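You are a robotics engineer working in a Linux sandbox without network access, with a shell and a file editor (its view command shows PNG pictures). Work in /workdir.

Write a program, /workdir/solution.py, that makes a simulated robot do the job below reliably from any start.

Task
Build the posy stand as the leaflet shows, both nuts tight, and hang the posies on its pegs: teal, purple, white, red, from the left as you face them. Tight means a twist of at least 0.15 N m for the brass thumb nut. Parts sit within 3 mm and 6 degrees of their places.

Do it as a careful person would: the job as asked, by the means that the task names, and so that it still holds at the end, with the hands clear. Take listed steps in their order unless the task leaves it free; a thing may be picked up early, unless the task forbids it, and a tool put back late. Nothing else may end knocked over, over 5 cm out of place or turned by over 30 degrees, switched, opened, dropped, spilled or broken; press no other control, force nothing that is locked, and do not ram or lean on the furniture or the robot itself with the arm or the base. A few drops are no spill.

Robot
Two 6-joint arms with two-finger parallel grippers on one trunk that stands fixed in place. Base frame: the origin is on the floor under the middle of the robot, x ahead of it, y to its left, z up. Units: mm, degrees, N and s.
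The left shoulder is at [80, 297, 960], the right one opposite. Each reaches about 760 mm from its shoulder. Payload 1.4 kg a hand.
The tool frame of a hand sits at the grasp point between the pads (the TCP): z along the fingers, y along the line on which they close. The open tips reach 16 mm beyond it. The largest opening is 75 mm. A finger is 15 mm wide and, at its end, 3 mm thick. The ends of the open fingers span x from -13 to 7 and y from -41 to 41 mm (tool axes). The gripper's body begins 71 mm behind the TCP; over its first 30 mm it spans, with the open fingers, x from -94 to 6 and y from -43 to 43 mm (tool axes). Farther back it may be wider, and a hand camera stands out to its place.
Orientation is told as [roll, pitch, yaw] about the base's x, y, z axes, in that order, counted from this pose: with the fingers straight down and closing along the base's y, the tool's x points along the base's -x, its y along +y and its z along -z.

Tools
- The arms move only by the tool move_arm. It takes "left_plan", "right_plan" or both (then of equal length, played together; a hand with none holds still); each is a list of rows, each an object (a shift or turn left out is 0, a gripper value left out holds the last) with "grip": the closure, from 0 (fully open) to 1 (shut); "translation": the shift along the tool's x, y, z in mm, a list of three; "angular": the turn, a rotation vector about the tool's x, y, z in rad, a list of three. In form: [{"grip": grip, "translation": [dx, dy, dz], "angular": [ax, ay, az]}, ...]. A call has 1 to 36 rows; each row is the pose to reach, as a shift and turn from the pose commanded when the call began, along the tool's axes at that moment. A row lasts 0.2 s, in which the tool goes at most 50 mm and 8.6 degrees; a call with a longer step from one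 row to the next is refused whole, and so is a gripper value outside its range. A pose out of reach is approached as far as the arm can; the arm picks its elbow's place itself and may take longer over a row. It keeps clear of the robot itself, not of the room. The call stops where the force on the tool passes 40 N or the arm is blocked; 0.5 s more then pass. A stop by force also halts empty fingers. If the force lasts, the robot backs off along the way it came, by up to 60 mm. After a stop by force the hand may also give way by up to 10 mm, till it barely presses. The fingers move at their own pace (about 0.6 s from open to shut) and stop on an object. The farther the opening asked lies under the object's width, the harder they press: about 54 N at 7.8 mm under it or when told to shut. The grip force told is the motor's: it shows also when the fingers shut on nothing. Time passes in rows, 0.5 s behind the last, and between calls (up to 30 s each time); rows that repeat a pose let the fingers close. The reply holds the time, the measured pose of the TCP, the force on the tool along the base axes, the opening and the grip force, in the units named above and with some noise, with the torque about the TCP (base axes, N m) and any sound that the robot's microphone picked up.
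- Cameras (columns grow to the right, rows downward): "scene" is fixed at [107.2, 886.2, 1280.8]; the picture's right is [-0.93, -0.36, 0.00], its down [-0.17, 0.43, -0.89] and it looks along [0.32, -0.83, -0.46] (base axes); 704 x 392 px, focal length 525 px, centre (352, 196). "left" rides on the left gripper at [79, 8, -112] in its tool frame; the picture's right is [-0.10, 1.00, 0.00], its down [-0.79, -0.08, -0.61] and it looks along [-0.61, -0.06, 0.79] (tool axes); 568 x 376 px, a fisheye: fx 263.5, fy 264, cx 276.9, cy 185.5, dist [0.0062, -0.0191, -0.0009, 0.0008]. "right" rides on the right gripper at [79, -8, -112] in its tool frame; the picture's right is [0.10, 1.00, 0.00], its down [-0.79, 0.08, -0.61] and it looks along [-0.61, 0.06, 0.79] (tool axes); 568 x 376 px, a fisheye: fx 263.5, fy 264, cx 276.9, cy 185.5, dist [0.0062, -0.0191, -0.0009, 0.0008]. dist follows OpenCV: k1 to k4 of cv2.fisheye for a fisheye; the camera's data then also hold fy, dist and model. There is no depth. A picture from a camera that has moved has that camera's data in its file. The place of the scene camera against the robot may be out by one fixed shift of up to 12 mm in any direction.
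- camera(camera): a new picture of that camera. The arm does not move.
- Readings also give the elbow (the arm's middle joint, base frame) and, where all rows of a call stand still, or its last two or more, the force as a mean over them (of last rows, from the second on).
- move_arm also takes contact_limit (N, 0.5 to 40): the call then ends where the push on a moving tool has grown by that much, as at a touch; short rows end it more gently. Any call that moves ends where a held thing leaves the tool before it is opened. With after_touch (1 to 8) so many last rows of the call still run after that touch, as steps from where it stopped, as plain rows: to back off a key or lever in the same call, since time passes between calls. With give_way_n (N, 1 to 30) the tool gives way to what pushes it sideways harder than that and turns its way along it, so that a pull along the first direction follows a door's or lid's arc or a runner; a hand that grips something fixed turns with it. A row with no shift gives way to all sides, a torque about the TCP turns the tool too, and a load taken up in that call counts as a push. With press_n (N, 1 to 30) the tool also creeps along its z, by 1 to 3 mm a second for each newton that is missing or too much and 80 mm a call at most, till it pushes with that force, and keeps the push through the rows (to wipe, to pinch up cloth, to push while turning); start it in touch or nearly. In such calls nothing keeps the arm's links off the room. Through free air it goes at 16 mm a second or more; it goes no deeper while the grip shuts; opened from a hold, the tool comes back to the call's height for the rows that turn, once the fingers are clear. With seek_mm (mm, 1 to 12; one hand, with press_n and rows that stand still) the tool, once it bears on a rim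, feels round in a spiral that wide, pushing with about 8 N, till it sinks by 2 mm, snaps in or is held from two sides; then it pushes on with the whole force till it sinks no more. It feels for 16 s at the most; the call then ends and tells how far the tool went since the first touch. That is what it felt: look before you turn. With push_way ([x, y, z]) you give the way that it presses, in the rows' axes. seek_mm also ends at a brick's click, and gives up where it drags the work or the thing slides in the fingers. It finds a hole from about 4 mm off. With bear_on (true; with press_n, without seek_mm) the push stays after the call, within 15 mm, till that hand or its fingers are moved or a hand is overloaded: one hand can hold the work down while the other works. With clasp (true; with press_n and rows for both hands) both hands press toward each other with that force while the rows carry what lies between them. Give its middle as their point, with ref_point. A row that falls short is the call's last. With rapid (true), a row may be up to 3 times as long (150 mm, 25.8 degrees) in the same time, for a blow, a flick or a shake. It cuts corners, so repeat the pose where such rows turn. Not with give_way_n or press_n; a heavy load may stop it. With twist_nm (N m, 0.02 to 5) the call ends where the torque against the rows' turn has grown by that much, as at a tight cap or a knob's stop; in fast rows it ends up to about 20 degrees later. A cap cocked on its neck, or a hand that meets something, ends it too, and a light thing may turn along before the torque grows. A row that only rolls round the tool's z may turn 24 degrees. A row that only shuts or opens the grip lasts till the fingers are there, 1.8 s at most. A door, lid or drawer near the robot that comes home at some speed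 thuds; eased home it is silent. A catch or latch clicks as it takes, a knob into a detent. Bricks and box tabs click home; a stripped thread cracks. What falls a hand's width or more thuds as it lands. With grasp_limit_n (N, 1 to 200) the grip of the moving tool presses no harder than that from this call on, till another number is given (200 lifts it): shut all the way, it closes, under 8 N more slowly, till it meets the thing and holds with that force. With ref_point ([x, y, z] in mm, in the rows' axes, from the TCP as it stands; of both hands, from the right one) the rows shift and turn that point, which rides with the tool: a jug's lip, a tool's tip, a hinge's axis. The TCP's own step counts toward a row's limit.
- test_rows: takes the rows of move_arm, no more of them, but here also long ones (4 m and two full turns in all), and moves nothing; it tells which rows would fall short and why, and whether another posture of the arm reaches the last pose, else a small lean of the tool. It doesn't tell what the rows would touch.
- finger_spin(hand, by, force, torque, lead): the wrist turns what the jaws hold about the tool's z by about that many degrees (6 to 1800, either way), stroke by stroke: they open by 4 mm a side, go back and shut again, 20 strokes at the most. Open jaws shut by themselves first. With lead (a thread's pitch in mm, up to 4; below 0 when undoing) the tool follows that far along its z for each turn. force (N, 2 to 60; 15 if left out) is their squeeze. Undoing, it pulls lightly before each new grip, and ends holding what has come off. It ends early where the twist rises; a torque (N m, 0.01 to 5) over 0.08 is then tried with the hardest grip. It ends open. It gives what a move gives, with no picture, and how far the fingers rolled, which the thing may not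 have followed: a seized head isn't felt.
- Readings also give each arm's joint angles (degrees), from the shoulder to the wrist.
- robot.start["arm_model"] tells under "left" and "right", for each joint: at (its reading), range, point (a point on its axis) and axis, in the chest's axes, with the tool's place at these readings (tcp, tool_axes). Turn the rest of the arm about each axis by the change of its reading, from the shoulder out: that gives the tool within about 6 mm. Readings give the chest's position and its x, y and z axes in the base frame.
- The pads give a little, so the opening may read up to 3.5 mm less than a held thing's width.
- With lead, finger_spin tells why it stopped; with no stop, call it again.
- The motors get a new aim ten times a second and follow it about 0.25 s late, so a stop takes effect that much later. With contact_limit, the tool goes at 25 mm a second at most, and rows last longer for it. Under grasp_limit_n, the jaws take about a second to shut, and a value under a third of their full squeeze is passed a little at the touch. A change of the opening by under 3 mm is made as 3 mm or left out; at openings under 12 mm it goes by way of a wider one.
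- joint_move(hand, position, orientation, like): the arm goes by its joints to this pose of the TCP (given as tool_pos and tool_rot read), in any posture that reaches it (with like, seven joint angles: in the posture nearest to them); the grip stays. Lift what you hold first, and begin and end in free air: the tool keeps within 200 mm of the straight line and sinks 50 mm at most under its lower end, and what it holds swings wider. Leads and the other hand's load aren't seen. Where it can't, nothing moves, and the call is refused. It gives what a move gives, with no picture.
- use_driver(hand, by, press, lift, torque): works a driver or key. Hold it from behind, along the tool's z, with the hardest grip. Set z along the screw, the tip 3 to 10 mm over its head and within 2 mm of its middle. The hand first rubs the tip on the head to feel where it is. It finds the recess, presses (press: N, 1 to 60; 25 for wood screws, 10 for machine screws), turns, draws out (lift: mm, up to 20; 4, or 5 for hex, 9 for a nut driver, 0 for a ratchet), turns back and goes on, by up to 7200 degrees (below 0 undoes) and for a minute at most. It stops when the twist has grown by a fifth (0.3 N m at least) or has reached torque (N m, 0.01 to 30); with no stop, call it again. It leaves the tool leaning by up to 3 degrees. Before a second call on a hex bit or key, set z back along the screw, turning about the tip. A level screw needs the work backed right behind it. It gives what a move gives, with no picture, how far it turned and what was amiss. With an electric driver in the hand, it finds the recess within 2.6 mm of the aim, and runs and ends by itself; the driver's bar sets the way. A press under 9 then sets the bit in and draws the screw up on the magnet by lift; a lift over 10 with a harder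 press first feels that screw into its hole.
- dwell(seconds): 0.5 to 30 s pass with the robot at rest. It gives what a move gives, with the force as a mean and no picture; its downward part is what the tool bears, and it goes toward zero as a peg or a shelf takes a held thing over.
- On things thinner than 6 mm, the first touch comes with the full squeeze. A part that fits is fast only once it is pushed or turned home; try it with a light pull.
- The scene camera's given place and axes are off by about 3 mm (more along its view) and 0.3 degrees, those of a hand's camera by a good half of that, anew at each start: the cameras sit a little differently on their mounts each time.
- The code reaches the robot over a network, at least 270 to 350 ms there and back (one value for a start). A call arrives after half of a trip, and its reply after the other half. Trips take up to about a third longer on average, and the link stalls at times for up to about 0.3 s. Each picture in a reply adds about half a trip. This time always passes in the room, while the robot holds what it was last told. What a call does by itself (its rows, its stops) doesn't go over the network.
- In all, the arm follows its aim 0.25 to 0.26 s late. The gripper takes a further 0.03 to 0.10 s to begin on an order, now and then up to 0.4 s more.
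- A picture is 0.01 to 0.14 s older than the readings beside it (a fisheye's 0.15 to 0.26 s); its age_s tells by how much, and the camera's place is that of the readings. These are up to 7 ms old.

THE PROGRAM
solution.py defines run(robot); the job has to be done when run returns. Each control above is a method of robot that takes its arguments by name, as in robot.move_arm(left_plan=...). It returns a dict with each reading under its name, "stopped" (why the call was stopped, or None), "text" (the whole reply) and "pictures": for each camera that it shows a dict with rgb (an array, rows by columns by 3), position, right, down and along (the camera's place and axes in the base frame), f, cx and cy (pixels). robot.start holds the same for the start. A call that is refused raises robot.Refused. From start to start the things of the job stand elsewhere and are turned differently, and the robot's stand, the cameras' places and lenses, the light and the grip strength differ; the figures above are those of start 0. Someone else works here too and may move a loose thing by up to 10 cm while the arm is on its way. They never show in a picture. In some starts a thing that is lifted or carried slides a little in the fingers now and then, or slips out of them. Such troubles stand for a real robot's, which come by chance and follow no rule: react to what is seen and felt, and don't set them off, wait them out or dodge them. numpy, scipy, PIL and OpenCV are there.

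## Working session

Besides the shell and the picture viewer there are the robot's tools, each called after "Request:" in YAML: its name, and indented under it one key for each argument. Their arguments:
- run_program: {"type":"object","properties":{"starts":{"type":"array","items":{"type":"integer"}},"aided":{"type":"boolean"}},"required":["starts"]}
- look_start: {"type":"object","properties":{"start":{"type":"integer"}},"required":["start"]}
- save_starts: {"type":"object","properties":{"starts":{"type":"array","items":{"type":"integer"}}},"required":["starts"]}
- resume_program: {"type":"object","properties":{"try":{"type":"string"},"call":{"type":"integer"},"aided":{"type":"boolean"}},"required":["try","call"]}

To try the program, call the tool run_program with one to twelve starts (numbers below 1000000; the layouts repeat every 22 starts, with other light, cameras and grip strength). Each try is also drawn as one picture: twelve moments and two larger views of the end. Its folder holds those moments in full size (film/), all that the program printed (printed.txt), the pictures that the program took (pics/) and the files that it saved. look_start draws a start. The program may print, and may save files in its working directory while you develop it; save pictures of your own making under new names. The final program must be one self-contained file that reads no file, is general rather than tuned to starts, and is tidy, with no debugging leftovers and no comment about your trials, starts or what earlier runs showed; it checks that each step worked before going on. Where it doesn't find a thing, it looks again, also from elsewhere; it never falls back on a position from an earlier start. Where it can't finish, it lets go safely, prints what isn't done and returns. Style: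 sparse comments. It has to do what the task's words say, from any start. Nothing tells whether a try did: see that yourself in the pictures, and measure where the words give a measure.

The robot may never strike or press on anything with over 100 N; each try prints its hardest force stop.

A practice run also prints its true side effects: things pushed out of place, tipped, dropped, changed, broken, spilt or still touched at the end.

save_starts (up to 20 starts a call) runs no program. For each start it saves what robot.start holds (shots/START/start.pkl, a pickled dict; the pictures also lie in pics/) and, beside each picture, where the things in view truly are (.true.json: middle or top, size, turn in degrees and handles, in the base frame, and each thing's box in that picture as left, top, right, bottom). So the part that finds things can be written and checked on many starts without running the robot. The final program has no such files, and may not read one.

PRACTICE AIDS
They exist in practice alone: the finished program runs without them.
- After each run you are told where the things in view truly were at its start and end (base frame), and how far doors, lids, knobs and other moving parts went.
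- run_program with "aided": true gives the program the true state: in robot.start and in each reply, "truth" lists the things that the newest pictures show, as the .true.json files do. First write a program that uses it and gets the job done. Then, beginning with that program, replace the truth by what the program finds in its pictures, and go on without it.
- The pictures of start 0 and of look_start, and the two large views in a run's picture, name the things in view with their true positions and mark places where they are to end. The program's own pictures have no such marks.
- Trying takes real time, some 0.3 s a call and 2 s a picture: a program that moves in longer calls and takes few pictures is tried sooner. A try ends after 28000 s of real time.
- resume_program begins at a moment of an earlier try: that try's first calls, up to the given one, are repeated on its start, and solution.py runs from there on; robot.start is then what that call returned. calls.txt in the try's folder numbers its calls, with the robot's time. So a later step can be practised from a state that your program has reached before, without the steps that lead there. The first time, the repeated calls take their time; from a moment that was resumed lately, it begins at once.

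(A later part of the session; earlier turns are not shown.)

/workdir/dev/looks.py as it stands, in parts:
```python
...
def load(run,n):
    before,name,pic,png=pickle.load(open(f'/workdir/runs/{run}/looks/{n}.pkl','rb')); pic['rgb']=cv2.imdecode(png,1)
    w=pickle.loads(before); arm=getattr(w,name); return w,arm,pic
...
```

```bash
cd /workdir/dev; cat src/h_job.py; cat build.py launch.sh harness.py
```

```text
# The job

SIDE_HOLD = holds(POST, [88], [0], [21])[0]
SKEWS = np.array([0, -8, 8, -16, 16, -24, 24])
TWIST = 0.32


def socket(side, quarter=0):
    return shift(side * SPAN, 0, BASE_TOP - TENON) @ spin(Z, 90 * np.asarray(quarter)) @ spin(Y, -90)


def hook(peg, out=0.0, rise=0.0, skew=0.0):
    """Where a posy hangs in the rail's frame, drawn out along its peg and lifted."""
    ring = peg * X + (PEG_ROOT + PEG_TIP) / 2 + out * unit(PEG_TIP - PEG_ROOT) + (rise - RING_RADIUS + RING_WIRE + 2) * Z
    return pose(p=ring) @ spin(Z, 90 + skew) @ spin(Y, -90) @ shift(-RING)


def awkwardness(T):
    """How far a place of the stand is from those where both arms work well; up to 1 will do."""
    x, y = T[..., 0, 3], T[..., 1, 3]
    return np.max([np.abs(x - 425) / 35, np.abs(y - 75) / 85, np.abs(wrap(yaw_of(T) + 90 - 0.1 * y)) / 10], 0)


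class Job(Handler):

    def __init__(self, robot):
        super().__init__(robot)
        self.planted, self.started, self.tight, self.doubtful = {}, {}, set(), set()

    def watch(self, arm, target, tools, elevation=35, skip=(), distance=(150, 230)):
        """Brings the other hand's camera to see the target from the side while this arm is at these poses."""
        other, tools = self.world.other(arm), np.array(tools)
        own = unit((carry(tools[-1], place(arm.camera.offset)) - target) * (1, 1, 0))

        def prefer(v):
            return -1.2 * np.abs(unit(v * (1, 1, 0)) @ own) ** 2 - np.abs(np.arcsin(v[:, 2]) / DEG - elevation) / 50

        T = self.viewpoint(other, target, prefer, distance, self.reach(arm, tools), skip)
        if T is None:
            return ()
        self.grip(other, 0)
        self.travel(other, T)
        return (other,)

    def align(self, arm, target, point, watchers, within=1.0):
        """Settles a point of the held part where target() puts it, until the cameras agree."""
        part = arm.held
        for _ in range(3):
            self.settle(arm, target() @ inv(part.offset), within, carry(part.offset, point), 2)
            seen = [self.look(eye)[1][part] for eye in (arm,) + watchers]
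            if any(seen) and norm((carry(target(), point) - carry(part.pose, point))[:2]) < 1.3 * within:
                return

    def carry_to(self, arm, T, mm=5.0, press=0.0, shake=1.0):
        """Moves the held part straight to T, pressing down if it meets something."""
        self.line(arm, T @ inv(arm.held.offset), mm, (carry(T, arm.held.kind.middle), -press * Z), shake)

    def post_costs(self, arm, G, side, post):
        """What it takes to set a post into a socket with this hold, for each of its four turns."""
        tools = raised(self.world.base.pose @ socket(side, range(4)) @ G, (0, 25, 55))
        return [cost + (cost < np.inf and self.tightness(arm, T, 40, self.obstacles(arm, [post]), 5))
                for cost, T in zip(strain(arm, tools), tools)]

    def post_options(self, post, side):
        return [(min(self.post_costs(arm, G, side, post)) + G[0, 3] / 200 - G[0, 2], arm, G)
                for arm in self.world.arms for G in holds(POST, (62, 76, 90), [0], (11, 16, 21, 26))]

    def plant_post(self, post, side):
        base = self.world.base
        arm = self.fetch(post, self.post_options(post, side))
        seat = socket(side, np.argmin(self.post_costs(arm, inv(post.offset), side, post)))

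        def above(height):
            return shift(z=TENON + height) @ base.pose @ seat

        def height():
            return (post.pose - above(0))[2, 3]

        tools = np.array([above(35), above(-TENON), above(5)]) @ inv(post.offset)
        self.make_way(arm, tools)
        self.travel(arm, tools[0])
        watchers = self.watch(arm, carry(base.pose, (side * SPAN, 0, 45)), tools, skip=[post, base])
        self.check_hold(arm, *watchers)
        for attempt in range(6):
            self.align(arm, lambda: above(5), (0, 0, 0), watchers)
            self.carry_to(arm, shift(*self.rng.normal(0, 0.3 * attempt, 2)) @ above(-8), 3)
            if height() < -3.5:
                break
        else:
            raise Setback("the post won't enter its socket")
        for press in (1, 2, 4):
            self.carry_to(arm, above(-TENON), press=press)
            if height() < 1.5 - TENON:
                break
        self.line(arm, arm.pose, shake=1.0)
        self.let_go(arm, 45)
        post.reset(base, seat, scatter(0.4, 0.3))
        self.planted[side] = post
        self.line(arm, arm.pose @ shift(z=-50))

    def slides(self):
        """Ways for the base to a good place, within the ground and past as few parts as can be."""
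        base, rng, count = self.world.base, self.rng, 1500
        y = rng.uniform(10, 140, count)
        goals = np.c_[rng.uniform(405, 445, count), y]
        turn = wrap(0.1 * y - 90 + rng.uniform(-5, 5, count) - yaw_of(base.pose))
        turn -= 360 * np.sign(turn) * (np.abs(turn) > 130) * rng.integers(2, size=count)
        bulge = rng.normal(0, 1, (count, 1, 2)) * (15 + np.abs(turn) / 4)[:, None, None]
        s = np.linspace(0, 1, 31)[:, None]
        xy = place(base.pose)[:2] * (1 - s) + goals[:, None] * s + bulge * np.sin(np.pi * s)
        turns = spin(Z, yaw_of(base.pose) + turn[:, None] * s.T)
        extent = carry(turns, corners(BASE.solids[0]))[..., :2].max(-2)
        xy = np.minimum(np.maximum(xy, self.ground[0] + extent), self.ground[1] - extent - 5)
        paths = shift(xy[..., 0], xy[..., 1], TABLE) @ turns
        costs = awkwardness(paths[:, -1]) + np.abs(turn) / 200 + norm(np.diff(xy, axis=1), axis=-1).sum(1) / 300
        for part in self.lying_parts():
            points = carry(part.pose, np.unique(part.kind.cloud * (1, 1, 0), axis=0))
            gaps = box_distance(carry(inv(paths[:, 2::2]), points)[..., :2], BASE.solids[0][:, :2])
            costs += 1.5 * (gaps.min((1, 2)) < 14)
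        return paths[np.argsort(costs)]

    def lying_parts(self):
        return [p for p in self.world.parts if p.parent is None and p.kind is not BASE]

    def grabs(self, path):
        """Splits a way of the base into stretches (arm, side, seat, poses), each dragged in one hold."""
        choices, stretches, at = [], [], 0
        for arm, side, quarter in product(self.world.arms, (-1, 1), range(4)):
            tools = (path @ socket(side, quarter) @ SIDE_HOLD)[:, None] @ shift(z=np.array([0, -55]))
            choices.append((arm, side, socket(side, quarter), tools, np.r_[arm.room(tools).min(1), 0]))
        while at < len(path) - 1:
            best, most = None, at + 0.5
            for arm, side, seat, tools, room in choices:
                end = at - 1
                while room[end + 1] > 5 and self.tightness(
                        arm, tools[end + 1], 50, self.walls_and([(path[end + 1], FRAME[side < 0])]), 12) < np.inf:
                    end += 1
                if end > at and end + min(room[at:end + 1].min(), 20) / 21 > most:
                    best, most = (arm, side, seat, path[at:end + 1]), end + min(room[at:end + 1].min(), 20) / 21
            if not best:
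                return None
            stretches.append(best)
            at = int(most)
        return stretches

    def walls_and(self, things):
        return [(np.eye(4), wall) for wall in self.walls] + things

    def bring_base(self):
        """Clears a way and slides the base, by its posts, to where the arms can finish the stand."""
        rail = self.world.rail
        for path in self.slides()[:200:8]:
            stretches = self.grabs(path)
            self.goal, self.reserved = path[-1], [(T, BASE.solids[0] + [[-4], [4]]) for T in path[::2]]
            try:
                if stretches and self.plan(rail, self.options(rail, path[-1])):
                    break
            except Setback:
                continue
        else:
            raise Setback("no way to bring the base within reach")
        for part in self.lying_parts():
            if self.in_the_way(part, self.reserved) or not self.accessible(part):
                self.make_ready(part, self.options(part, self.goal))
        for i, (arm, side, seat, poses) in enumerate(stretches):
            self.drag(arm, self.planted[side], seat, poses)
        self.goal, self.reserved = None, []

    def accessible(self, part):
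        """Whether some hand will get at this part once the stand is in its place."""
        obstacles = self.obstacles(None, [part, self.world.base] + self.world.posts) + self.coming(part)
        return any(self.tightness(arm, T, part.kind.width + 9, obstacles, 4) < 1.5 for arm in self.world.arms
                   for T in raised(part.pose @ any_holds(part.kind)[1], (0, 20, HOVER)) if strain(arm, T) < 0.8)

    def drag(self, arm, post, seat, path):
        base = self.world.base
        post.reset(base, seat, scatter(0.4, 0.3))
        self.park(self.world.other(arm))
        self.grip(arm, 50)
        self.travel(arm, post.pose @ SIDE_HOLD @ shift(z=-55))
        self.look(arm)
        self.settle(arm, post.pose @ SIDE_HOLD @ shift(z=-35), 1.5, tries=2)
        self.settle(arm, post.pose @ SIDE_HOLD, 1.2, tries=2)
        self.grip(arm, 0)
        hold = inv(base.pose) @ arm.pose
        self.curve(arm, path @ hold, 7, 2, (place(path[-1] @ hold), -0.5 * Z))
        self.line(arm, lying(BASE, arm.pose @ inv(hold)) @ hold, 4, shake=1.0)
        self.grip(arm, 45)
        base.lay(arm.pose @ inv(hold), 4, 2)
        self.line(arm, arm.pose @ shift(z=-55))
        self.look(arm)

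    def options(self, part, stand):
        """The holds (cost, arm, hold) in which a part can go onto the stand at this place."""
        if part.kind is RAIL:
            return self.rail_options(stand)
        if part.kind is POSY:
            return self.posy_options(stand, PEGS[COLOURS.index(part.name)])
        return [o for side in (-1, 1) for o in self.nut_options(carry(stand, (side * SPAN, 0, STUD_TOP)))]

    def rail_options(self, stand):
        frame = self.walls_and([(stand, b) for b in FRAME[:2]])
        return [(strain(arm, tools) + self.tightness(arm, tools, 45, frame, 4) + abs(G[0, 3]) / 150 + G[2, 2], arm, G)
                for arm in self.world.arms for G in holds(RAIL, (0, -60, 60), (0, 180), range(-15, -45, -5), 5)
                for tools in [raised(stand @ RAIL_SEAT @ G, (0, 35, 60))] if strain(arm, tools) < np.inf]

    def stud(self, side):
        return carry(self.planted[side].pose, STUD_TIP * X)

    def fit_rail(self):
        base, rail = self.world.base, self.world.rail
        arm = self.fetch(rail, self.options(rail, base.pose))
        far = max((-1, 1), key=lambda side: norm(self.stud(side) - arm.chain.root))

        def above(far_height, near_height):
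            ends = self.stud(far) + far_height * Z, self.stud(-far) + near_height * Z
            along = unit(ends[0] - ends[1]) * far
            across = unit(np.cross(Z, along))
            return pose(np.c_[along, across, np.cross(along, across)], np.mean(ends, 0))

        def height(side):
            return (carry(rail.pose, side * SPAN * X) - self.stud(side))[2]

        tools = np.array([above(25, 25), above(-35, -35), above(4, 12)]) @ inv(rail.offset)
        self.make_way(arm, tools)
        self.travel(arm, tools[0])
        watchers = self.watch(arm, self.stud(far), tools, 15, [rail, self.planted[far]])
        self.check_hold(arm, *watchers)
        for attempt in range(8):
            if height(far) > -4:
                self.align(arm, lambda: above(4, 14), far * SPAN * X, watchers)
            else:
                for eye in self.world.arms:
                    self.look(eye)
            self.carry_to(arm, shift(*self.rng.normal(0, 0.3 * attempt, 2)) @ above(-9, 5), 3)
            if height(far) < -4:
                self.carry_to(arm, shift(*self.rng.normal(0, 0.3 * attempt, 2)) @ above(-12, -10), 3)
                if height(-far) < -4:
                    break
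                self.carry_to(arm, above(-9, 5), 3)
        else:
            raise Setback("the rail won't go onto the studs")
        for press in (1, 2, 4):
            self.carry_to(arm, above(-35, -35), 4, press)
            if max(height(1), height(-1)) < -33.5:
                break
        self.line(arm, arm.pose, shake=1.0)
        self.let_go(arm, 42)
        rail.reset(base, RAIL_SEAT, scatter(0.6, (1, 0.2, 0.3)))
        self.line(arm, shift(z=10) @ arm.pose @ shift(z=-40))
        for eye in self.world.arms:
            self.look(eye)

    def sweep(self, arm, top, G):
        """The headings, in turning order, through which this hold can run a nut down from the stud's top."""
        yaws = np.arctan2(*(top - arm.chain.root)[1::-1]) / DEG + np.arange(100, -101, -4)
        good = arm.room(raised(pose(p=top) @ spin(Z, yaws) @ G, (-14, 10))).min(1) > 5
        middle = len(yaws) // 2
        return yaws[np.r_[np.cumprod(good[middle::-1])[:0:-1], np.cumprod(good[middle:])] > 0]

    def nut_options(self, top, headings=range(0, 360, 10)):
        options = []
        for arm, pitch in product(self.world.arms, range(-15, -41, -5)):
            span = len(self.sweep(arm, top, holds(NUT, [0], [0], [pitch])[0]))
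            options += [(3.5 - span / 10 - pitch / 30, arm, G) for G in holds(NUT, [0], headings, [pitch]) if span > 15]
        return options

    def start_nut(self, nut, side):
        """Slips a nut over a stud, down to where the thread begins."""
        base = self.world.base
        arm = self.fetch(nut, self.nut_options(self.stud(side)))
        heading = yaw_of(inv(nut.offset) @ spin(Y, 180))
        yaws = self.sweep(arm, self.stud(side), spin(Z, -heading) @ inv(nut.offset))
        if len(yaws) < 8:
            raise Setback("the nut lies askew in the fingers")

        def above(height, share=0.3):
            return pose(p=self.stud(side) + height * Z) @ spin(Z, yaws[int(share * len(yaws))] - heading)

        self.make_way(arm, np.array([above(22), above(0, 0.8)]) @ inv(nut.offset))
        self.travel(arm, above(22, 0.8) @ inv(nut.offset))
        self.check_hold(arm)
        for attempt in range(8):
            share = (0.3, 0.7)[attempt % 2]
            self.line(arm, above(9, share) @ inv(nut.offset))
            self.align(arm, lambda: above(4, share), (0, 0, 0), (), 0.8)
            self.carry_to(arm, shift(*self.rng.normal(0, 0.25 * attempt, 2)) @ above(-7, share), 2, 0.7)
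            if nut.pose[2, 3] - self.stud(side)[2] < -4.5:
                break
        else:
            raise Setback("the nut won't go onto the stud")
        self.line(arm, arm.pose, shake=1.0)
        self.let_go(arm, 40)
        nut.reset(base, inv(base.pose) @ above(-7), scatter((0.6, 0.6, 1), 1))
        self.started[side] = nut
        self.line(arm, shift(z=25) @ arm.pose)

    def tighten(self, nut, side):
        """Runs a nut down in a light grip, which slips at the seat, and then draws it up."""
        base, rail = self.world.base, self.world.rail
        _, arm, G = min(self.nut_options(self.stud(side), [0]), key=lambda o: o[0], default=(0, None, 0))
        if not arm:
            raise Setback("the nut is out of reach")
        yaws = self.sweep(arm, self.stud(side), G)

        def tools(yaw):
            return pose(p=place(nut.pose)) @ spin(Z, yaw) @ G

        def height():
            return nut.pose[2, 3] - carry(rail.pose, (side * SPAN, 0, RAIL_TOP))[2]

        def measure():
            base.loosen(scatter((1.5, 1.5, 0), (0, 0, 0.5)))
            nut.loosen(scatter((0.1, 0.1, 0.6), 0))
            self.expect(arm, nut)

        self.park(self.world.other(arm))
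        self.grip(arm, 40)
        self.travel(arm, shift(z=22) @ tools(yaws[0]))
        measure()
        self.settle(arm, tools(yaws[0]), 1.2, tries=2)
        twists = []
        for stroke in range(int(3600 / np.ptp(yaws))):
            self.pinch(arm, nut, 20)
            self.curve(arm, tools(yaws), 20, 7, (place(nut.pose), -1.0 * Z * (height() > 4.5)))
            twists.append(arm.twist)
            friction = min(np.median(twists), 0.12)
            nut.local = shift(z=-np.clip(height(), 0, np.ptp(yaws) / 360)) @ nut.local
            self.grip(arm, 40)
            self.curve(arm, tools(yaws[::-1]), 24, 7.5, shake=1.0)
            bound = twists[-1] > friction + 0.1
            if bound or stroke % 3 == 2:
                measure()
            if norm(place(arm.pose - tools(yaws[0]))) > 1.8:
                self.settle(arm, tools(yaws[0]), 1.5, tries=2)
            if (height() < 1.5 if bound else height() < 0.2 and stroke % 3 == 2) and \
                    self.draw_up(arm, nut, tools(yaws[0] - np.arange(8, 65, 7)), friction):
                self.tight.add(nut)
                break
        self.line(arm, shift(z=25) @ arm.pose)
        base.loosen(scatter((4, 4, 0), (0, 0, 1.5)))
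        measure()
        if nut not in self.tight:
            raise Setback("the nut doesn't get tight")

    def pinch(self, arm, nut, force):
        self.grip(arm, 0, force)
        if abs(arm.opening - NUT.width + 1) > 3.5:
            raise Setback("missed the nut on its stud")

    def draw_up(self, arm, nut, tools, friction):
        """Turns in small steps with the hardest grip until the twist is well over what is asked."""
        start = arm.pose
        self.pinch(arm, nut, 200)
        for T in tools:
            self.line(arm, T)
            if arm.twist > friction + TWIST:
                break
        tight = arm.twist > friction + TWIST
        self.grip(arm, 44)
        if not tight:
            self.curve(arm, blend(arm.pose, start, np.linspace(0, 1, 8)), 20, 7, shake=1.0)
        return tight

    def posy_costs(self, arm, G, stand, peg):
        """What it takes to hang a posy with this hold, for each of the SKEWS."""
        tools = stand @ RAIL_SEAT @ np.stack([hook(peg, out, 6, SKEWS) for out in (0, 30, 60)], 1) @ G
        frame = self.walls_and([(stand, b) for b in FRAME[:2] + [RAIL.solids[0] + place(RAIL_SEAT)]])
        return [cost + abs(skew) / 15 + (cost < np.inf and self.tightness(arm, T, 30, frame, 4))
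                for cost, skew, T in zip(strain(arm, tools), SKEWS, tools)]

    def posy_options(self, stand, peg):
        return [(min(self.posy_costs(arm, G, stand, peg)), arm, G)
                for arm in self.world.arms for G in holds(POSY, [19], [0], range(-10, 26, 5))]

    def hang(self, posy, peg):
        base, rail = self.world.base, self.world.rail
        arm = self.fetch(posy, self.posy_options(base.pose, peg))
        skew = SKEWS[np.argmin(self.posy_costs(arm, inv(posy.offset), base.pose, peg))]

        def before(out, rise=6):
            return rail.pose @ hook(peg, out, rise, skew)

        tools = np.array([before(0), before(55), before(30)]) @ inv(posy.offset)
        self.make_way(arm, tools)
        self.travel(arm, tools[1])
        watchers = self.watch(arm, carry(before(35), RING * X), tools, 25, [posy, rail], (170, 280))
        self.check_hold(arm, *watchers)
        self.align(arm, lambda: before(30), RING * X, watchers, 2.0)
        self.carry_to(arm, before(0), 5)
        self.settle(arm, before(0, 1) @ inv(posy.offset), 1.2, carry(posy.offset, RING * X), 2)
        self.let_go(arm, 30)
        posy.reset(base, RAIL_SEAT @ hook(peg), twists(shift(RING)) * scatter((1, 1, 4), (12, 4, 2)))
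        self.line(arm, before(55, 1) @ inv(before(0, 1)) @ arm.pose)
        self.expect(arm, posy)

    def expect(self, arm, part):
        """Makes sure that a fitted part is in its place on the stand."""
        if not self.look(arm)[1].get(part):
            self.doubtful.add(part)

    def loose(self, parts):
        return [p for p in parts if p.parent is not self.world.base]

    def next_step(self):
        """The first step of the leaflet that isn't done yet, with its arguments."""
        world, base = self.world, self.world.base
        for side in sorted((-1, 1), key=lambda s: carry(base.pose, s * SPAN * X)[1]):
            if side not in self.planted:
                return self.plant_post, min(self.loose(world.posts), key=lambda p: p.pose[0, 3]), side
        if self.loose([world.rail]):
            return (self.bring_base,) if awkwardness(base.pose) > 1.3 else (self.fit_rail,)
        for side in (1, -1):
            if side not in self.started:
                return self.start_nut, min(self.loose(world.nuts), key=lambda p: p.pose[1, 3]), side
            if self.started[side] not in self.tight:
                return self.tighten, self.started[side], side
        for posy, peg in zip(world.posies, PEGS):
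            if self.loose([posy]):
                return self.hang, posy, peg
        return None

    def recover(self):
        """Backs off and lays down whatever the hands hold."""
        for arm in self.world.arms:
            if arm.held:
                self.lay_aside(arm)

    def work(self):
        self.survey()
        self.finish()

    def finish(self):
        for setbacks in range(25):
            try:
                self.recover()
                while True:
                    for part in self.world.parts:
                        self.find(part)
                    step = self.next_step()
                    if not step:
                        return
                    step[0](*step[1:])
            except Setback as setback:
                print("Setback:", setback)
                self.goal, self.reserved, self.whim = None, [], min(self.whim + 0.15, 1)


def run(robot):
    job = Job(robot)
    job.work()
import glob,sys
def source(): return ''.join(open(f).read() for f in sorted(glob.glob('/workdir/dev/src/[a-z]_*.py')))
def load():
    import types
    open('/workdir/dev/posy.py','w').write(source())
if __name__=='__main__':
    load()
    if len(sys.argv)>1: open('/workdir/solution.py','w').write(source())
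#!/bin/bash
# launch.sh "args of go"
cd /workdir/dev; python3 build.py; mkdir -p frozen; cp posy.py harness.py dv.py frozen/; rm -rf frozen/__pycache__
cat > /workdir/solution.py <<X
import sys; sys.path.insert(0,'/workdir/dev/frozen')
from harness import *
def run(robot): ${2:-go}(robot$1)
X
import sys,os,time,pickle,traceback
import functools
os.environ['OPENBLAS_NUM_THREADS']='1'
import posy
from dv import *
import dv
class Spy:
    def __init__(s,robot,n=0):
        s.r=robot; s.n=n; s.start=robot.start; s.Refused=robot.Refused; s.t=robot.start['t']; s.f=open('log.txt','a'); s.truth=[]
    def log(s,*a): print(f'[{s.n} {s.t:.0f}]',*a,file=s.f,flush=True)
    def __getattr__(s,name):
        def f(**k):
            s.n+=1; r=getattr(s.r,name)(**k); s.t=r.get('t',s.t); s.last=r
            if r.get('truth'): s.truth=r['truth']
            if r.get('stopped'): s.log('STOPPED',r['stopped'])
            if 'sound' in r.get('text','') or 'heard' in r.get('text',''): s.log('SOUND',[l for l in r['text'].split('\n') if 'sound' in l or 'heard' in l])
            return r
        return f
S=None; J=None; MOT=[]
def log(*a): S.log(*a)
def say(*a): print(f'[{S.n} {S.t:.0f}]',*a,flush=True); S.log(*a)
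def short(T): return str(np.r_[place(T),Rotation.from_matrix((T@spin(Y,180))[:3,:3]).as_euler('xyz',degrees=True)].round(1))
def instrument():
    R=posy.Rig; look=R.look; play=R.play
    def look2(self,arm):
        t=time.process_time(); before=pickle.dumps(self.world)
        view,seen=look(self,arm); pic=S.last['pictures'][arm.name]
        os.makedirs('looks',exist_ok=True)
        pickle.dump((before,arm.name,{k:v for k,v in pic.items() if k!='rgb'},cv2.imencode('.png',pic['rgb'])[1]),open(f'looks/{S.n}.pkl','wb'))
        if S.last.get('truth'): json.dump(S.last['truth'],open(f'looks/{S.n}.json','w'))
        log('look',arm.name,' '.join(f"{p.name}{'+' if r else '!'}"+(f'{p.edge.match:.2f}/{p.edge.firm:.2f}' if p.edge else '') for p,r in seen.items() if r is not None),f'{time.process_time()-t:.1f}s')
        return view,seen
    def play2(self,arm,path,grips=None,**o):
        q0=arm.q.copy(); c0=self.command(arm)
        try: play(self,arm,path,grips,**o)
        finally:
            MOT.append((S.n,arm.name,q0,c0,np.array(path),arm.q.copy(),arm.held and arm.held.name))
            log('  play',arm.name,len(path),short(arm.pose),'lag',((self.command(arm)-arm.q)/DEG).round(2),'F',S.last.get(arm.name+'_contact_force'),'T',arm.twist,'w',arm.opening)
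    R.look=look2; R.play=play2
    for cls in (posy.Handler,posy.Job):
        for name,f in list(vars(cls).items()):
            if callable(f) and name not in ('__init__','tightness','spots','in_the_way','make_way','post_costs','lying_parts','walls_and','stud','options','carry_to','post_options','posy_costs','posy_options','nut_options','rail_options','sweep','loose','coming','accessible','next_step','pinch','seize','fetch','make_ready','find','finish','recover') and not isinstance(f,staticmethod):
                def wrap_(f,name):
                    @functools.wraps(f)
                    def g(self,*a,**k):
                        log('>',name,*[x.name if hasattr(x,'name') else x for x in a if hasattr(x,'name') or isinstance(x,(int,float,str))])
                        try: return f(self,*a,**k)
                        except posy.Setback as e:
                            if not hasattr(e,'told'): e.told=1; say('SETBACK in',name,':',e)
                            raise
                    return g
                setattr(cls,name,wrap_(f,name))
def mark(job,tag,quiet=False,**extra):
    r=job.robot; job.robot=None
    pickle.dump((S.n,job,extra),open(f'state_{tag}.pkl','wb')); job.robot=r; quiet or say('MARK',tag)
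def begin(robot,state=None):
    global S,J
    instrument()
    if state:
        n,job,extra=pickle.load(open('/workdir/runs/'+state+'.pkl','rb')); S=Spy(robot,n); job.robot=S; job.extra=extra; upgrade(job)
    else: S=Spy(robot); job=posy.Job(S)
    J=job; return job
def end():
    pickle.dump(MOT,open('motion.pkl','wb')); say('END cpu',round(time.process_time()))
def truth(*names):
    return [(t['name'].split()[-1],t['centre'],t['yaw'],t['tilt']) for t in S.truth if any(n in t['name'] for n in names) and t['centre'][2]>(752 if 'base' in t['name'] else 770)]

def upgrade(job):
    for k,v in dict(started={},goal=None,whim=0.0,tight=set(),doubtful=set()).items(): vars(job).setdefault(k,v)
    for a in job.world.arms: vars(a).setdefault('twist',0)
def go(robot,state=None,until=None):
    job=begin(robot,state); ns=job.next_step; names=[]
    def next_step():
        step=type(job).next_step(job); name=step[0].__name__ if step else 'done'
        del job.next_step; mark(job,f'{S.n}',quiet=True); job.next_step=next_step
        say('STEP',name,*[getattr(x,'name',x) for x in (step or [0])[1:]])
        return None if name==until else step
    job.next_step=next_step
    try: job.finish() if state else job.work()
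    except Setback as e: say('FAILED',e)
    finally: end()
def steps(robot,state):
    job=begin(robot,state); w=job.world; out=[]; rng=np.random.default_rng(0)
    for arm,T in ((w.right,hand_pose((420,-40,960),30,-25)),(w.left,hand_pose((500,60,900),-80,-65))):
        job.grip(arm,0); job.travel(arm,T); T0=arm.aim.copy(); Q=lambda T: arm.chain.solve(T)[0]
        down=Q(shift(z=-10)@T0)-Q(T0); sg=np.where(np.abs(down)>0.1*DEG,np.sign(down),1); print('down',(down/DEG).round(2))
        def rec(tag,target):
            R=arm.chain.tool(arm.q); print(arm.name,tag,(place(R-target)).round(2),(Rotation.from_matrix((R@inv(target))[:3,:3]).as_rotvec()/DEG).round(2),((Q(target)-arm.q)/DEG).round(2))
        def ease(a,b,n): t=np.linspace(0,1,n+1)[1:,None]; return list(a+(b-a)*t*t*(3-2*t))
        for mode in ('slow','fast','shake','bigshake'):
            for i in range(6):
                target=shift(*rng.normal(0,1,3))@T0; q=Q(target); s0=q-1.5*down-sg*1.2*DEG; c=job.command(arm)
                if mode=='slow': rows=ease(c,s0,3)+[s0]+ease(s0,q,6)+[q]
                if mode=='fast': rows=ease(c,s0,2)+[s0]+ease(s0,q,2)+[q]
                if mode=='shake': rows=ease(c,s0,2)+[s0]+ease(s0,q,3)+list(q+SHAKE)
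                if mode=='bigshake': rows=ease(c,s0,2)+[s0]+ease(s0,q,3)+list(q+np.outer([1,1,-.8,-.8,.6,.6,-.45,-.45,.3,.3,-.15,-.15,0],[.6,.6,-.8,.8,.8,.8])*DEG)
                job.play(arm,rows); rec(mode,target)
                t2=shift(z=-5)@target; job.play(arm,[Q(t2)]*2 if i%2 else ease(q,Q(t2),4)+[Q(t2)]); rec('     then '+('quick' if i%2 else 'slow'),t2)
        job.park(arm)
    end()
```

```bash
cd /workdir/runs; ls | tail -30; grep -H -i "slipped\|isn't where" */printed.txt | grep SETBACK | head -40; grep -H SOUND 02[0-9]*/log.txt | head -40; ls 029_start203; cat ../dev/tr.py
```

```text
014_start4
015_start4
016_start4
017_start4
018_start4
019_start4
020_start4
021_start4
022_start4
023_start4
023_start9
024_start102
024_start110
024_start4
024_start9
025_start4
026_start4
027_start4
028_start9
029_start200
029_start201
029_start203
029_start205
029_start206
029_start208
029_start209
029_start210
030_start209
031_start209
032_start209
019_start4/printed.txt:[123 312] SETBACK in confirm : the post isn't where it was
021_start4/printed.txt:[198 517] SETBACK in confirm : the rail isn't where it was
022_start4/printed.txt:[198 515] SETBACK in confirm : the rail isn't where it was
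023_start4/printed.txt:[86 234] SETBACK in confirm : the post isn't where it was
023_start4/printed.txt:[95 256] SETBACK in confirm : the post isn't where it was
023_start4/printed.txt:[101 270] SETBACK in confirm : the post isn't where it was
024_start102/printed.txt:[100 260] SETBACK in plant_post : the post slipped out
024_start102/printed.txt:[215 632] SETBACK in pick : the rail slipped out
024_start110/printed.txt:[127 380] SETBACK in pick : the white slipped out
024_start9/printed.txt:[81 234] SETBACK in plant_post : the post slipped out
028_start9/printed.txt:[570 1894] SETBACK in hang : the red slipped out
029_start200/printed.txt:[540 1872] SETBACK in confirm : the teal isn't where it was
029_start200/printed.txt:[570 1976] SETBACK in confirm : the teal isn't where it was
029_start200/printed.txt:[985 3115] SETBACK in confirm : the teal isn't where it was
029_start203/printed.txt:[225 689] SETBACK in start_nut : the nut slipped out
029_start203/printed.txt:[384 1183] SETBACK in put_down : the nut slipped out
029_start205/printed.txt:[74 228] SETBACK in pick : the post slipped out
029_start206/printed.txt:[92 261] SETBACK in pick : the post slipped out
029_start210/printed.txt:[536 1792] SETBACK in confirm : the white isn't where it was
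024_start102/log.txt:[100 260] SOUND ['heard: thud']
028_start9/log.txt:[570 1894] SOUND ['heard: thud']
029_start200/log.txt:[979 3102] SOUND ['heard: thud']
029_start203/log.txt:[225 689] SOUND ['heard: thud']
029_start203/log.txt:[384 1183] SOUND ['heard: thud']
029_start206/log.txt:[549 1637] SOUND ['heard: thud']
029_start208/log.txt:[383 1159] SOUND ['heard: thud']
calls.txt
film
film.png
log.txt
looks
motion.pkl
pics
printed.txt
solution.py
state_111.pkl
state_144.pkl
state_216.pkl
state_284.pkl
state_32.pkl
state_440.pkl
state_66.pkl
# python3 tr.py RUN "n ..." name : truth of named things
import json,sys
for n in sys.argv[2].split():
    try: T=json.load(open(f'/workdir/runs/{sys.argv[1]}/looks/{n}.json'))
    except Exception: print(n,'-'); continue
    print(n,[(t['name'].split()[-1][:4] if 'posy' not in t['name'] else t['name'].split()[0],[int(v) for v in t['centre']],int(t['yaw']),t['tilt']) for t in T if any(k in t['name'] for k in sys.argv[3].split(',')) and 'leaf' not in t['name']])
```

```bash
cd /workdir/runs; for r in 029_start20{0,1,3,5} 029_start210; do echo == $r; grep -v "^Setback" $r/printed.txt | cut -c1-150 | head -40; done
```

```text
== 029_start200
[32 96] STEP plant_post post -1
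[76 227] STEP plant_post post 1
[119 345] STEP bring_base
[119 345] SETBACK in plan : can't get at the rail
[119 345] SETBACK in plan : can't get at the rail
[119 345] SETBACK in plan : can't get at the rail
[119 345] SETBACK in plan : can't get at the rail
[119 345] SETBACK in plan : can't get at the rail
[119 345] SETBACK in plan : can't get at the rail
[168 547] STEP fit_rail
[199 633] STEP start_nut nut 1
[222 718] STEP tighten nut 1
[327 1098] SETBACK in tighten : stopped in row 19 (right hand): the held thing left the tool; the commanded pose is now the measured one
[327 1098] STEP tighten nut 1
[335 1124] SETBACK in tighten : stopped in row 17 (right hand): the held thing left the tool; the commanded pose is now the measured one
[335 1124] STEP tighten nut 1
[347 1167] SETBACK in tighten : stopped in row 19 (right hand): the held thing left the tool; the commanded pose is now the measured one
[347 1167] STEP tighten nut 1
[353 1191] SETBACK in tighten : stopped in row 24 (right hand): the held thing left the tool; the commanded pose is now the measured one
[353 1191] STEP tighten nut 1
[383 1290] STEP start_nut nut -1
[408 1372] STEP tighten nut -1
[514 1769] STEP hang teal -90.0
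[528 1828] SETBACK in hang : stopped in row 28 (right hand): the arm was blocked; the commanded pose is now the measured one
[534 1846] SETBACK in put_down : out of the right arm's reach
[534 1846] STEP hang teal -90.0
[535 1859] SETBACK in pick : stopped in row 36 (right hand): the arm was blocked; the commanded pose is now the measured one
[535 1859] STEP hang teal -90.0
[540 1872] SETBACK in confirm : the teal isn't where it was
[544 1881] STEP hang teal -90.0
[570 1976] SETBACK in confirm : the teal isn't where it was
[836 2660] STEP hang teal -90.0
[848 2702] SETBACK in pick : missed the teal
[851 2710] STEP hang teal -90.0
[862 2741] SETBACK in pick : missed the teal
[865 2746] STEP hang teal -90.0
[876 2779] SETBACK in pick : missed the teal
[880 2787] STEP hang teal -90.0
[891 2818] SETBACK in pick : missed the teal
[894 2824] STEP hang teal -90.0
== 029_start201
[32 103] STEP plant_post post 1
[64 192] STEP plant_post post -1
[110 321] STEP bring_base
[137 416] STEP fit_rail
[190 547] STEP start_nut nut 1
[223 659] STEP tighten nut 1
[338 1073] STEP start_nut nut -1
[361 1156] STEP tighten nut -1
[460 1529] STEP hang teal -90.0
[499 1638] STEP hang purple -30.0
[525 1717] STEP hang white 30.0
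[570 1867] STEP hang red 90.0
[611 1988] STEP done
[611 1988] END cpu 142
== 029_start203
[32 110] STEP plant_post post 1
[66 204] STEP plant_post post -1
[111 339] STEP fit_rail
[144 426] STEP start_nut nut 1
[209 643] SETBACK in start_nut : the nut won't go onto the stud
[216 663] STEP start_nut nut 1
[225 689] SETBACK in start_nut : the nut slipped out
[284 878] STEP start_nut nut 1
[383 1174] SETBACK in start_nut : the nut won't go onto the stud
[384 1183] SETBACK in put_down : the nut slipped out
[440 1348] STEP start_nut nut 1
[440 1348] SETBACK in plan : can't get at the nut
[440 1348] STEP start_nut nut 1
[440 1348] SETBACK in plan : can't get at the nut
[440 1348] STEP start_nut nut 1
[440 1348] SETBACK in plan : can't get at the nut
[440 1348] STEP start_nut nut 1
[440 1348] SETBACK in plan : can't get at the nut
[440 1348] STEP start_nut nut 1
[440 1348] SETBACK in plan : can't get at the nut
[440 1348] STEP start_nut nut 1
[440 1348] SETBACK in plan : can't get at the nut
[440 1348] STEP start_nut nut 1
[440 1348] SETBACK in plan : can't get at the nut
[440 1348] STEP start_nut nut 1
[440 1348] SETBACK in plan : can't get at the nut
[440 1348] STEP start_nut nut 1
[440 1348] SETBACK in plan : can't get at the nut
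[440 1348] STEP start_nut nut 1
[440 1348] SETBACK in plan : can't get at the nut
[440 1348] STEP start_nut nut 1
[440 1348] SETBACK in plan : can't get at the nut
[440 1348] STEP start_nut nut 1
[440 1348] SETBACK in plan : can't get at the nut
[440 1348] STEP start_nut nut 1
[440 1348] SETBACK in plan : can't get at the nut
[440 1348] STEP start_nut nut 1
[440 1348] SETBACK in plan : can't get at the nut
[440 1348] STEP start_nut nut 1
[440 1348] SETBACK in plan : can't get at the nut
== 029_start205
[32 100] STEP plant_post post -1
[64 200] STEP plant_post post 1
[74 228] SETBACK in pick : the post slipped out
[81 248] STEP plant_post post 1
[126 382] STEP bring_base
[191 610] STEP fit_rail
[220 702] STEP start_nut nut 1
[243 777] STEP tighten nut 1
[372 1244] STEP start_nut nut -1
[395 1323] STEP tighten nut -1
[506 1715] STEP hang teal -90.0
[535 1816] STEP hang purple -30.0
[560 1890] STEP hang white 30.0
[589 1960] STEP hang red 90.0
[615 2050] STEP done
[615 2050] END cpu 119
== 029_start210
[32 105] STEP plant_post post 1
[75 216] STEP plant_post post -1
[115 334] STEP bring_base
[147 448] STEP fit_rail
[180 531] STEP start_nut nut 1
[205 624] STEP tighten nut 1
[326 1076] STEP start_nut nut -1
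[369 1218] STEP tighten nut -1
[468 1600] STEP hang teal -90.0
[508 1709] STEP hang purple -30.0
[531 1780] STEP hang white 30.0
[536 1792] SETBACK in confirm : the white isn't where it was
[540 1804] STEP hang white 30.0
[580 1931] STEP hang red 90.0
[611 2027] STEP done
[611 2027] END cpu 141
```

```bash
cd /workdir/runs; awk '/^\[51[4-9] |^\[52[0-9] |^\[53[0-6] /' 029_start200/log.txt | cut -c1-220; grep -n "^ *52[6-9]\|^ *53[0-1]" 029_start200/calls.txt | cut -c1-250
```

```text
[514 1769] look left base+1.00/1.00 rail+0.84/0.54 post+0.98/0.95 nut+0.92/0.89 0.5s
[514 1769] STEP hang teal -90.0
[514 1769] > hang teal -90.0
[514 1769] > plan teal
[514 1769] > pick right teal
[515 1772]   play right 2 [ 271.3 -392.1 1011.1   -0.3  -10.1  -19.9] lag [-0.09 -0.36  0.26 -0.45  0.01  0.18] F [-0.3, -0.6, 0.0] T 0.02 w 44.2
[516 1778]   play right 22 [ 547.9 -345.8  805.5    1.8   -5.5   -2.3] lag [-0.05  0.13 -0.46 -0.2   0.1  -0.15] F [-6.5, 1.3, 1.2] T 0.04 w 44.2
[516 1778] > confirm right teal
[517 1778] look right teal+0.98/0.92 red+0.84/0.75 0.5s
[518 1780]   play right 2 [ 546.1 -346.3  801.4    1.6   -5.4   -2. ] lag [-0.13  0.21 -1.35  0.52  0.19 -0.03] F [1.2, 0.0, -1.4] T 0.0 w 28.2
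[519 1783]   play right 12 [ 545.1 -342.8  783.3    1.8   -5.    -1.2] lag [-0.25  0.37 -2.21  0.84 -0.1   0.07] F [-0.8, 0.6, 0.1] T -0.04 w 28.2
[520 1786]   play right 10 [ 548.1 -344.1  789.5    1.7   -5.4   -1.3] lag [-0.18  0.34 -1.55  0.47  0.01  0.06] F [-3.8, 0.2, 0.6] T -0.05 w 28.2
[521 1790]   play right 14 [ 549.5 -343.   762.9    1.8   -5.8   -1.2] lag [-0.3   0.71 -1.84  0.79 -0.05  0.06] F [-0.5, -0.3, 0.7] T 0.03 w 28.2
[522 1793]   play right 10 [ 546.5 -344.1  757.6    1.9   -4.9   -1.2] lag [-0.18  0.12 -1.58  0.43 -0.06  0.21] F [-0.3, -0.3, 0.2] T -0.01 w 28.2
[523 1794]   play right 2 [ 546.7 -344.1  757.9    1.9   -5.    -1.2] lag [-0.18  0.23 -1.72  0.57 -0.07  0.21] F [1.1, 0.4, -0.4] T -0.04 w 11.1
[524 1797]   play right 9 [ 546.  -343.8  799.8    1.9   -4.7   -1.2] lag [-0.2  -0.03 -1.73  0.77 -0.11  0.07] F [4.2, 0.2, -0.9] T 0.02 w 11.1
[525 1801]   play left 16 [ 270.   391.1 1011.2   -0.3  -10.    19.7] lag [-0.44  0.21  0.42 -0.3   0.63 -0.93] F [0.2, -0.1, 0.9] T -0.01 w 44.1
[528 1828] STOPPED stopped in row 28 (right hand): the arm was blocked; the commanded pose is now the measured one
[528 1828]   play right 100 [ 382.3  260.1 1036.5   -1.   -75.1   14. ] lag [0. 0. 0. 0. 0. 0.] F [-0.2, 0.2, 0.0] T 0.03 w 11.1
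[528 1828] SETBACK in hang : stopped in row 28 (right hand): the arm was blocked; the commanded pose is now the measured one
[528 1828] > lay_aside right
[528 1828] > put_down right
[530 1839]   play right 45 [333.6 121.3 811.8  -1.4  -4.1  -0.3] lag [ -0.26 -15.04  30.36 -17.33   0.23   2.09] F [-1.0, -1.7, 0.1] T 0.0 w 11.0
[530 1839] > check_hold right
[531 1839] look right post+0.98/0.94 red+0.69/0.64 0.3s
[532 1842]   play right 7 [333.8 121.7 811.5  -1.4  -4.   -0.3] lag [ -0.16 -12.23  33.6  -23.44   0.15   2.19] F [-1.1, -1.8, 0.8] T 0.02 w 11.0
[533 1845]   play right 9 [333.8 121.6 811.3  -1.4  -4.   -0.3] lag [ -0.13 -11.18  33.89 -24.78   0.15   2.22] F [-0.9, -2.0, -0.3] T 0.03 w 11.0
[533 1845] > let_go right 24
[534 1846]   play right 2 [333.7 121.5 811.2  -1.4  -3.9  -0.3] lag [ -0.1  -11.27  34.04 -24.9    0.07   2.23] F [-0.8, -0.9, -1.1] T 0.02 w 24.0
[534 1846] SETBACK in put_down : out of the right arm's reach
[534 1846] STEP hang teal -90.0
[534 1846] > hang teal -90.0
[534 1846] > plan teal
[534 1846] > pick left teal
[535 1859] STOPPED stopped in row 36 (right hand): the arm was blocked; the commanded pose is now the measured one
[535 1859]   play right 58 [ 392.5   24.2 1187.8   35.9  -29.7  -15.2] lag [0. 0. 0. 0. 0. 0.] F [-2.5, -1.8, -2.8] T 0.02 w 24.0
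[535 1859] SETBACK in pick : stopped in row 36 (right hand): the arm was blocked; the commanded pose is now the measured one
[535 1859] STEP hang teal -90.0
[535 1859] > hang teal -90.0
[535 1859] > plan teal
[535 1859] > pick left teal
[536 1862]   play left 2 [ 269.8  390.7 1010.9   -0.3   -9.9   19.7] lag [-0.42  0.18  0.36 -0.3   0.62 -0.9 ] F [-0.2, -0.2, 0.2] T 0.01 w 44.1
526:526 1812.8 s move_arm
527:527 1820.8 s move_arm
528:528 1827.7 s move_arm
529:529 1836.3 s move_arm
530:530 1838.9 s move_arm
531:531 1839.2 s camera
```

```bash
cd /workdir/dev; cat > m7.py <<'E'
import pickle,sys,numpy as np
np.set_printoptions(linewidth=200,suppress=True,precision=1)
M=pickle.load(open(f'/workdir/runs/{sys.argv[1]}/motion.pkl','rb'))
for n,arm,q0,c0,path,q,held in M:
    if str(n) in sys.argv[2].split():
        print(n,arm,held,'q0',np.degrees(q0),'c0',np.degrees(c0)); print(np.degrees(path)); print('end',np.degrees(q))
E
python3 m7.py 029_start200 "527 528 529"; cat > m8.py <<'E'
import pickle,sys,numpy as np
np.set_printoptions(linewidth=200,suppress=True,precision=1)
for run in sys.argv[1:]:
  M=pickle.load(open(f'/workdir/runs/{run}/motion.pkl','rb'))
  k=0
  for n,arm,q0,c0,path,q,held in M:
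    lag=np.degrees(path[-1]-q)
    if np.abs(lag).max()>6 and len(path)<36 and k<8: k+=1; print(run,n,arm,held,len(path),'cmd',np.degrees(path[-1]),'lag',lag)
E
python3 m8.py 029_start20{0,1,3,5,6,8,9} 029_start210
```

```text
528 right teal q0 [ -4.3  64.4 -44.1  61.8  -1.4  -5.3] c0 [ -4.4  64.5 -46.   62.7  -1.5  -5.2]
[[ -4.4  64.5 -46.1  62.7  -1.5  -5.2]
 [ -4.3  64.6 -46.3  62.8  -1.6  -5.1]
 [ -4.2  64.8 -46.8  62.9  -1.8  -5. ]
 [ -4.   65.1 -47.3  63.1  -2.1  -4.8]
 [ -3.8  65.5 -48.1  63.3  -2.4  -4.5]
 [ -3.5  65.9 -49.   63.5  -2.8  -4.2]
 [ -3.2  66.4 -50.   63.8  -3.2  -3.8]
 [ -2.8  66.9 -51.2  64.2  -3.8  -3.4]
 [ -2.4  67.6 -52.6  64.6  -4.3  -3. ]
 [ -2.   68.2 -54.1  65.   -5.   -2.5]
 [ -1.5  69.  -55.7  65.4  -5.7  -1.9]
 [ -1.   69.8 -57.4  65.9  -6.4  -1.3]
 [ -0.4  70.7 -59.3  66.5  -7.3  -0.7]
 [  0.2  71.7 -61.3  67.1  -8.1  -0. ]
 [  0.9  72.7 -63.5  67.7  -9.    0.7]
 [  1.6  73.7 -65.7  68.3 -10.    1.5]
 [  2.3  74.8 -68.1  69.  -11.1   2.3]
 [  3.   76.  -70.6  69.7 -12.1   3.1]
 [  3.8  77.2 -73.2  70.5 -13.3   4. ]
 [  4.6  78.5 -75.9  71.2 -14.4   4.9]
 [  5.5  79.2 -77.8  71.4 -15.1   5.6]
 [  6.6  77.9 -76.3  69.1 -14.    5.1]
 [  7.7  76.5 -74.7  66.7 -12.9   4.7]
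 [  8.8  75.1 -73.1  64.3 -11.7   4.3]
 [  9.9  73.6 -71.5  61.8 -10.5   3.8]
 [ 11.   72.2 -69.8  59.3  -9.3   3.4]
 [ 12.2  70.7 -68.1  56.7  -8.1   2.9]
 [ 13.4  69.2 -66.4  54.1  -6.8   2.4]
 [ 14.6  67.6 -64.7  51.5  -5.5   1.9]
 [ 15.8  66.1 -62.9  48.8  -4.2   1.4]
 [ 17.   64.5 -61.1  46.1  -2.9   0.9]
 [ 18.3  62.9 -59.3  43.3  -1.6   0.4]
 [ 19.5  61.3 -57.5  40.6  -0.3  -0.1]
 [ 20.8  59.7 -55.7  37.8   1.1  -0.6]
 [ 22.1  58.1 -54.   35.2   2.3  -1. ]
 [ 24.   57.3 -55.6  37.5   0.8   0.5]
 [ 25.8  56.4 -57.2  39.8  -0.7   2.1]
 [ 27.8  55.6 -58.8  42.2  -2.3   3.6]
 [ 29.7  54.8 -60.5  44.6  -3.8   5.2]
 [ 31.7  53.9 -62.2  47.1  -5.4   6.8]
 [ 33.7  53.  -63.9  49.5  -7.1   8.5]
 [ 35.7  52.2 -65.6  52.1  -8.7  10.1]
 [ 37.7  51.3 -67.4  54.6 -10.4  11.8]
 [ 39.8  50.4 -69.1  57.2 -12.1  13.5]
 [ 41.9  49.5 -71.   59.8 -13.8  15.3]
 [ 44.1  48.5 -72.8  62.5 -15.6  17. ]
 [ 46.3  47.6 -74.7  65.2 -17.3  18.8]
 [ 48.5  46.6 -76.6  68.  -19.1  20.6]
 [ 50.5  45.7 -77.3  68.9 -20.7  21.7]
 [ 51.6  45.2 -74.7  64.6 -21.4  20.8]
 [ 52.8  44.6 -72.1  60.4 -22.1  19.9]
 [ 53.9  44.1 -69.5  56.1 -22.8  19. ]
 [ 55.   43.5 -66.9  51.8 -23.5  18.1]
 [ 56.2  43.  -64.3  47.6 -24.2  17.2]
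 [ 57.3  42.4 -61.7  43.3 -24.9  16.3]
 [ 58.5  41.9 -59.1  39.1 -25.6  15.4]
 [ 59.6  41.3 -56.5  34.9 -26.3  14.5]
 [ 60.7  40.8 -54.   30.8 -27.   13.6]
 [ 61.8  40.3 -51.5  26.6 -27.6  12.7]
 [ 62.9  39.7 -49.   22.5 -28.3  11.9]
 [ 64.   39.2 -46.5  18.5 -29.   11. ]
 [ 65.1  38.7 -44.   14.4 -29.6  10.1]
 [ 66.2  38.2 -41.6  10.5 -30.3   9.3]
 [ 67.2  37.7 -39.2   6.5 -30.9   8.4]
 [ 68.3  37.2 -36.8   2.6 -31.6   7.6]
 [ 69.3  36.7 -34.5  -1.2 -32.2   6.8]
 [ 70.   36.6 -32.1  -5.  -33.3   6. ]
 [ 70.1  37.1 -29.6  -8.7 -35.    5.3]
 [ 70.2  37.7 -27.2 -12.3 -36.7   4.5]
 [ 70.3  38.2 -24.8 -15.9 -38.4   3.8]
 [ 70.4  38.7 -22.5 -19.4 -40.1   3.1]
 [ 70.5  39.2 -20.2 -22.8 -41.7   2.4]
 [ 70.6  39.7 -18.  -26.2 -43.2   1.8]
 [ 70.7  40.2 -15.8 -29.5 -44.8   1.1]
 [ 70.8  40.7 -13.7 -32.7 -46.3   0.5]
 [ 70.9  41.1 -11.7 -35.8 -47.7  -0.2]
 [ 71.   41.6  -9.7 -38.8 -49.1  -0.8]
 [ 71.1  42.   -7.7 -41.7 -50.5  -1.4]
 [ 71.2  42.4  -5.9 -44.5 -51.8  -1.9]
 [ 71.3  42.8  -4.1 -47.2 -53.1  -2.5]
 [ 71.4  43.2  -2.3 -49.8 -54.3  -3. ]
 [ 71.4  43.5  -0.7 -52.3 -55.5  -3.5]
 [ 71.5  43.9   0.9 -54.7 -56.6  -4. ]
 [ 71.6  44.2   2.4 -56.9 -57.6  -4.4]
 [ 71.6  44.5   3.8 -59.1 -58.6  -4.8]
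 [ 71.7  44.8   5.1 -61.1 -59.6  -5.3]
 [ 71.8  45.1   6.4 -63.  -60.5  -5.6]
 [ 71.8  45.4   7.6 -64.7 -61.3  -6. ]
 [ 71.9  45.6   8.6 -66.3 -62.   -6.3]
 [ 71.9  45.8   9.6 -67.8 -62.7  -6.6]
 [ 72.   46.   10.5 -69.2 -63.4  -6.9]
 [ 72.   46.2  11.3 -70.4 -63.9  -7.1]
 [ 72.   46.3  12.  -71.4 -64.4  -7.3]
 [ 72.1  46.5  12.6 -72.3 -64.8  -7.5]
 [ 72.1  46.6  13.1 -73.1 -65.2  -7.7]
 [ 72.1  46.7  13.5 -73.6 -65.5  -7.8]
 [ 72.1  46.7  13.8 -74.1 -65.7  -7.9]
 [ 72.1  46.8  13.9 -74.3 -65.8  -7.9]
 [ 72.1  46.8  14.  -74.4 -65.8  -7.9]
 [ 72.1  46.8  14.  -74.4 -65.8  -7.9]]
end [ 72.4  60.7 -65.2  28.5 -58.7  23.1]
029_start200 327 right None 32 cmd [ 35.3  33.  -30.2  74.1 -26.3  65.6] lag [  3.3  10.3 -16.2  23.8 -16.   52.5]
029_start200 335 right None 32 cmd [ 35.2  33.  -30.4  73.4 -26.3  65.5] lag [  3.9  10.6 -17.2  23.3 -22.5  64.5]
029_start200 347 right None 32 cmd [ 35.2  32.6 -29.4  73.2 -26.3  65.4] lag [  2.7  10.1 -15.8  22.  -13.7  47.6]
029_start200 353 right None 32 cmd [ 35.2  32.7 -29.6  73.5 -26.3  65.5] lag [ 1.3  5.9 -8.9 12.3 -3.1 21.7]
029_start200 532 right teal 7 cmd [ 55.5  59.6 -29.   52.3  -6.5  55.9] lag [ -0.2 -12.2  33.6 -23.4   0.2   2.2]
029_start200 533 right teal 9 cmd [ 55.6  60.5 -28.5  50.8  -6.5  55.9] lag [ -0.1 -11.2  33.9 -24.8   0.2   2.2]
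029_start200 534 right None 2 cmd [ 55.6  60.5 -28.5  50.8  -6.5  55.9] lag [ -0.1 -11.3  34.  -24.9   0.1   2.2]
029_start200 541 right None 25 cmd [-21.4  -9.2  13.8  71.6  -3.8  -3.4] lag [-62.5 -37.5  77.   -4.1  -1.  -48.3]
029_start209 905 left rail 9 cmd [ -5.3  14.9  54.4   5.3 -30.7  75.6] lag [ 1.  10.3  6.2  9.3 31.   5. ]
029_start209 906 left rail 17 cmd [  3.    6.2  52.2  21.8 -31.7  85.2] lag [ 2.9  3.1  1.5  8.1 19.8  2. ]
029_start209 908 left rail 8 cmd [  3.   14.3  54.9  10.9 -31.7  85.1] lag [-0.1  8.6  3.2 -0.9 17.2  4. ]
029_start209 911 left rail 8 cmd [ -6.4  14.9  54.6   3.4 -30.2  72.5] lag [ -2.1  11.9   5.2 -10.6   4.4   1. ]
029_start209 912 left rail 12 cmd [ 10.9   8.4  49.5  30.9 -31.8 100. ] lag [ 1.9  1.5  1.8  4.3  8.4 -0.4]
029_start209 914 left rail 8 cmd [ 10.9  16.1  52.2  20.5 -31.8 100. ] lag [ 0.   7.9  3.9 -5.5 15.9 -2.3]
029_start209 917 left rail 8 cmd [  4.9  12.8  57.   11.1 -31.8  86.5] lag [-0.5 10.4  4.6 -5.   7.  -2.4]
029_start209 920 left rail 8 cmd [ -6.7  13.   57.5   0.7 -29.6  69.5] lag [ -2.9  13.    5.6 -12.2  -6.3  -5.4]
```

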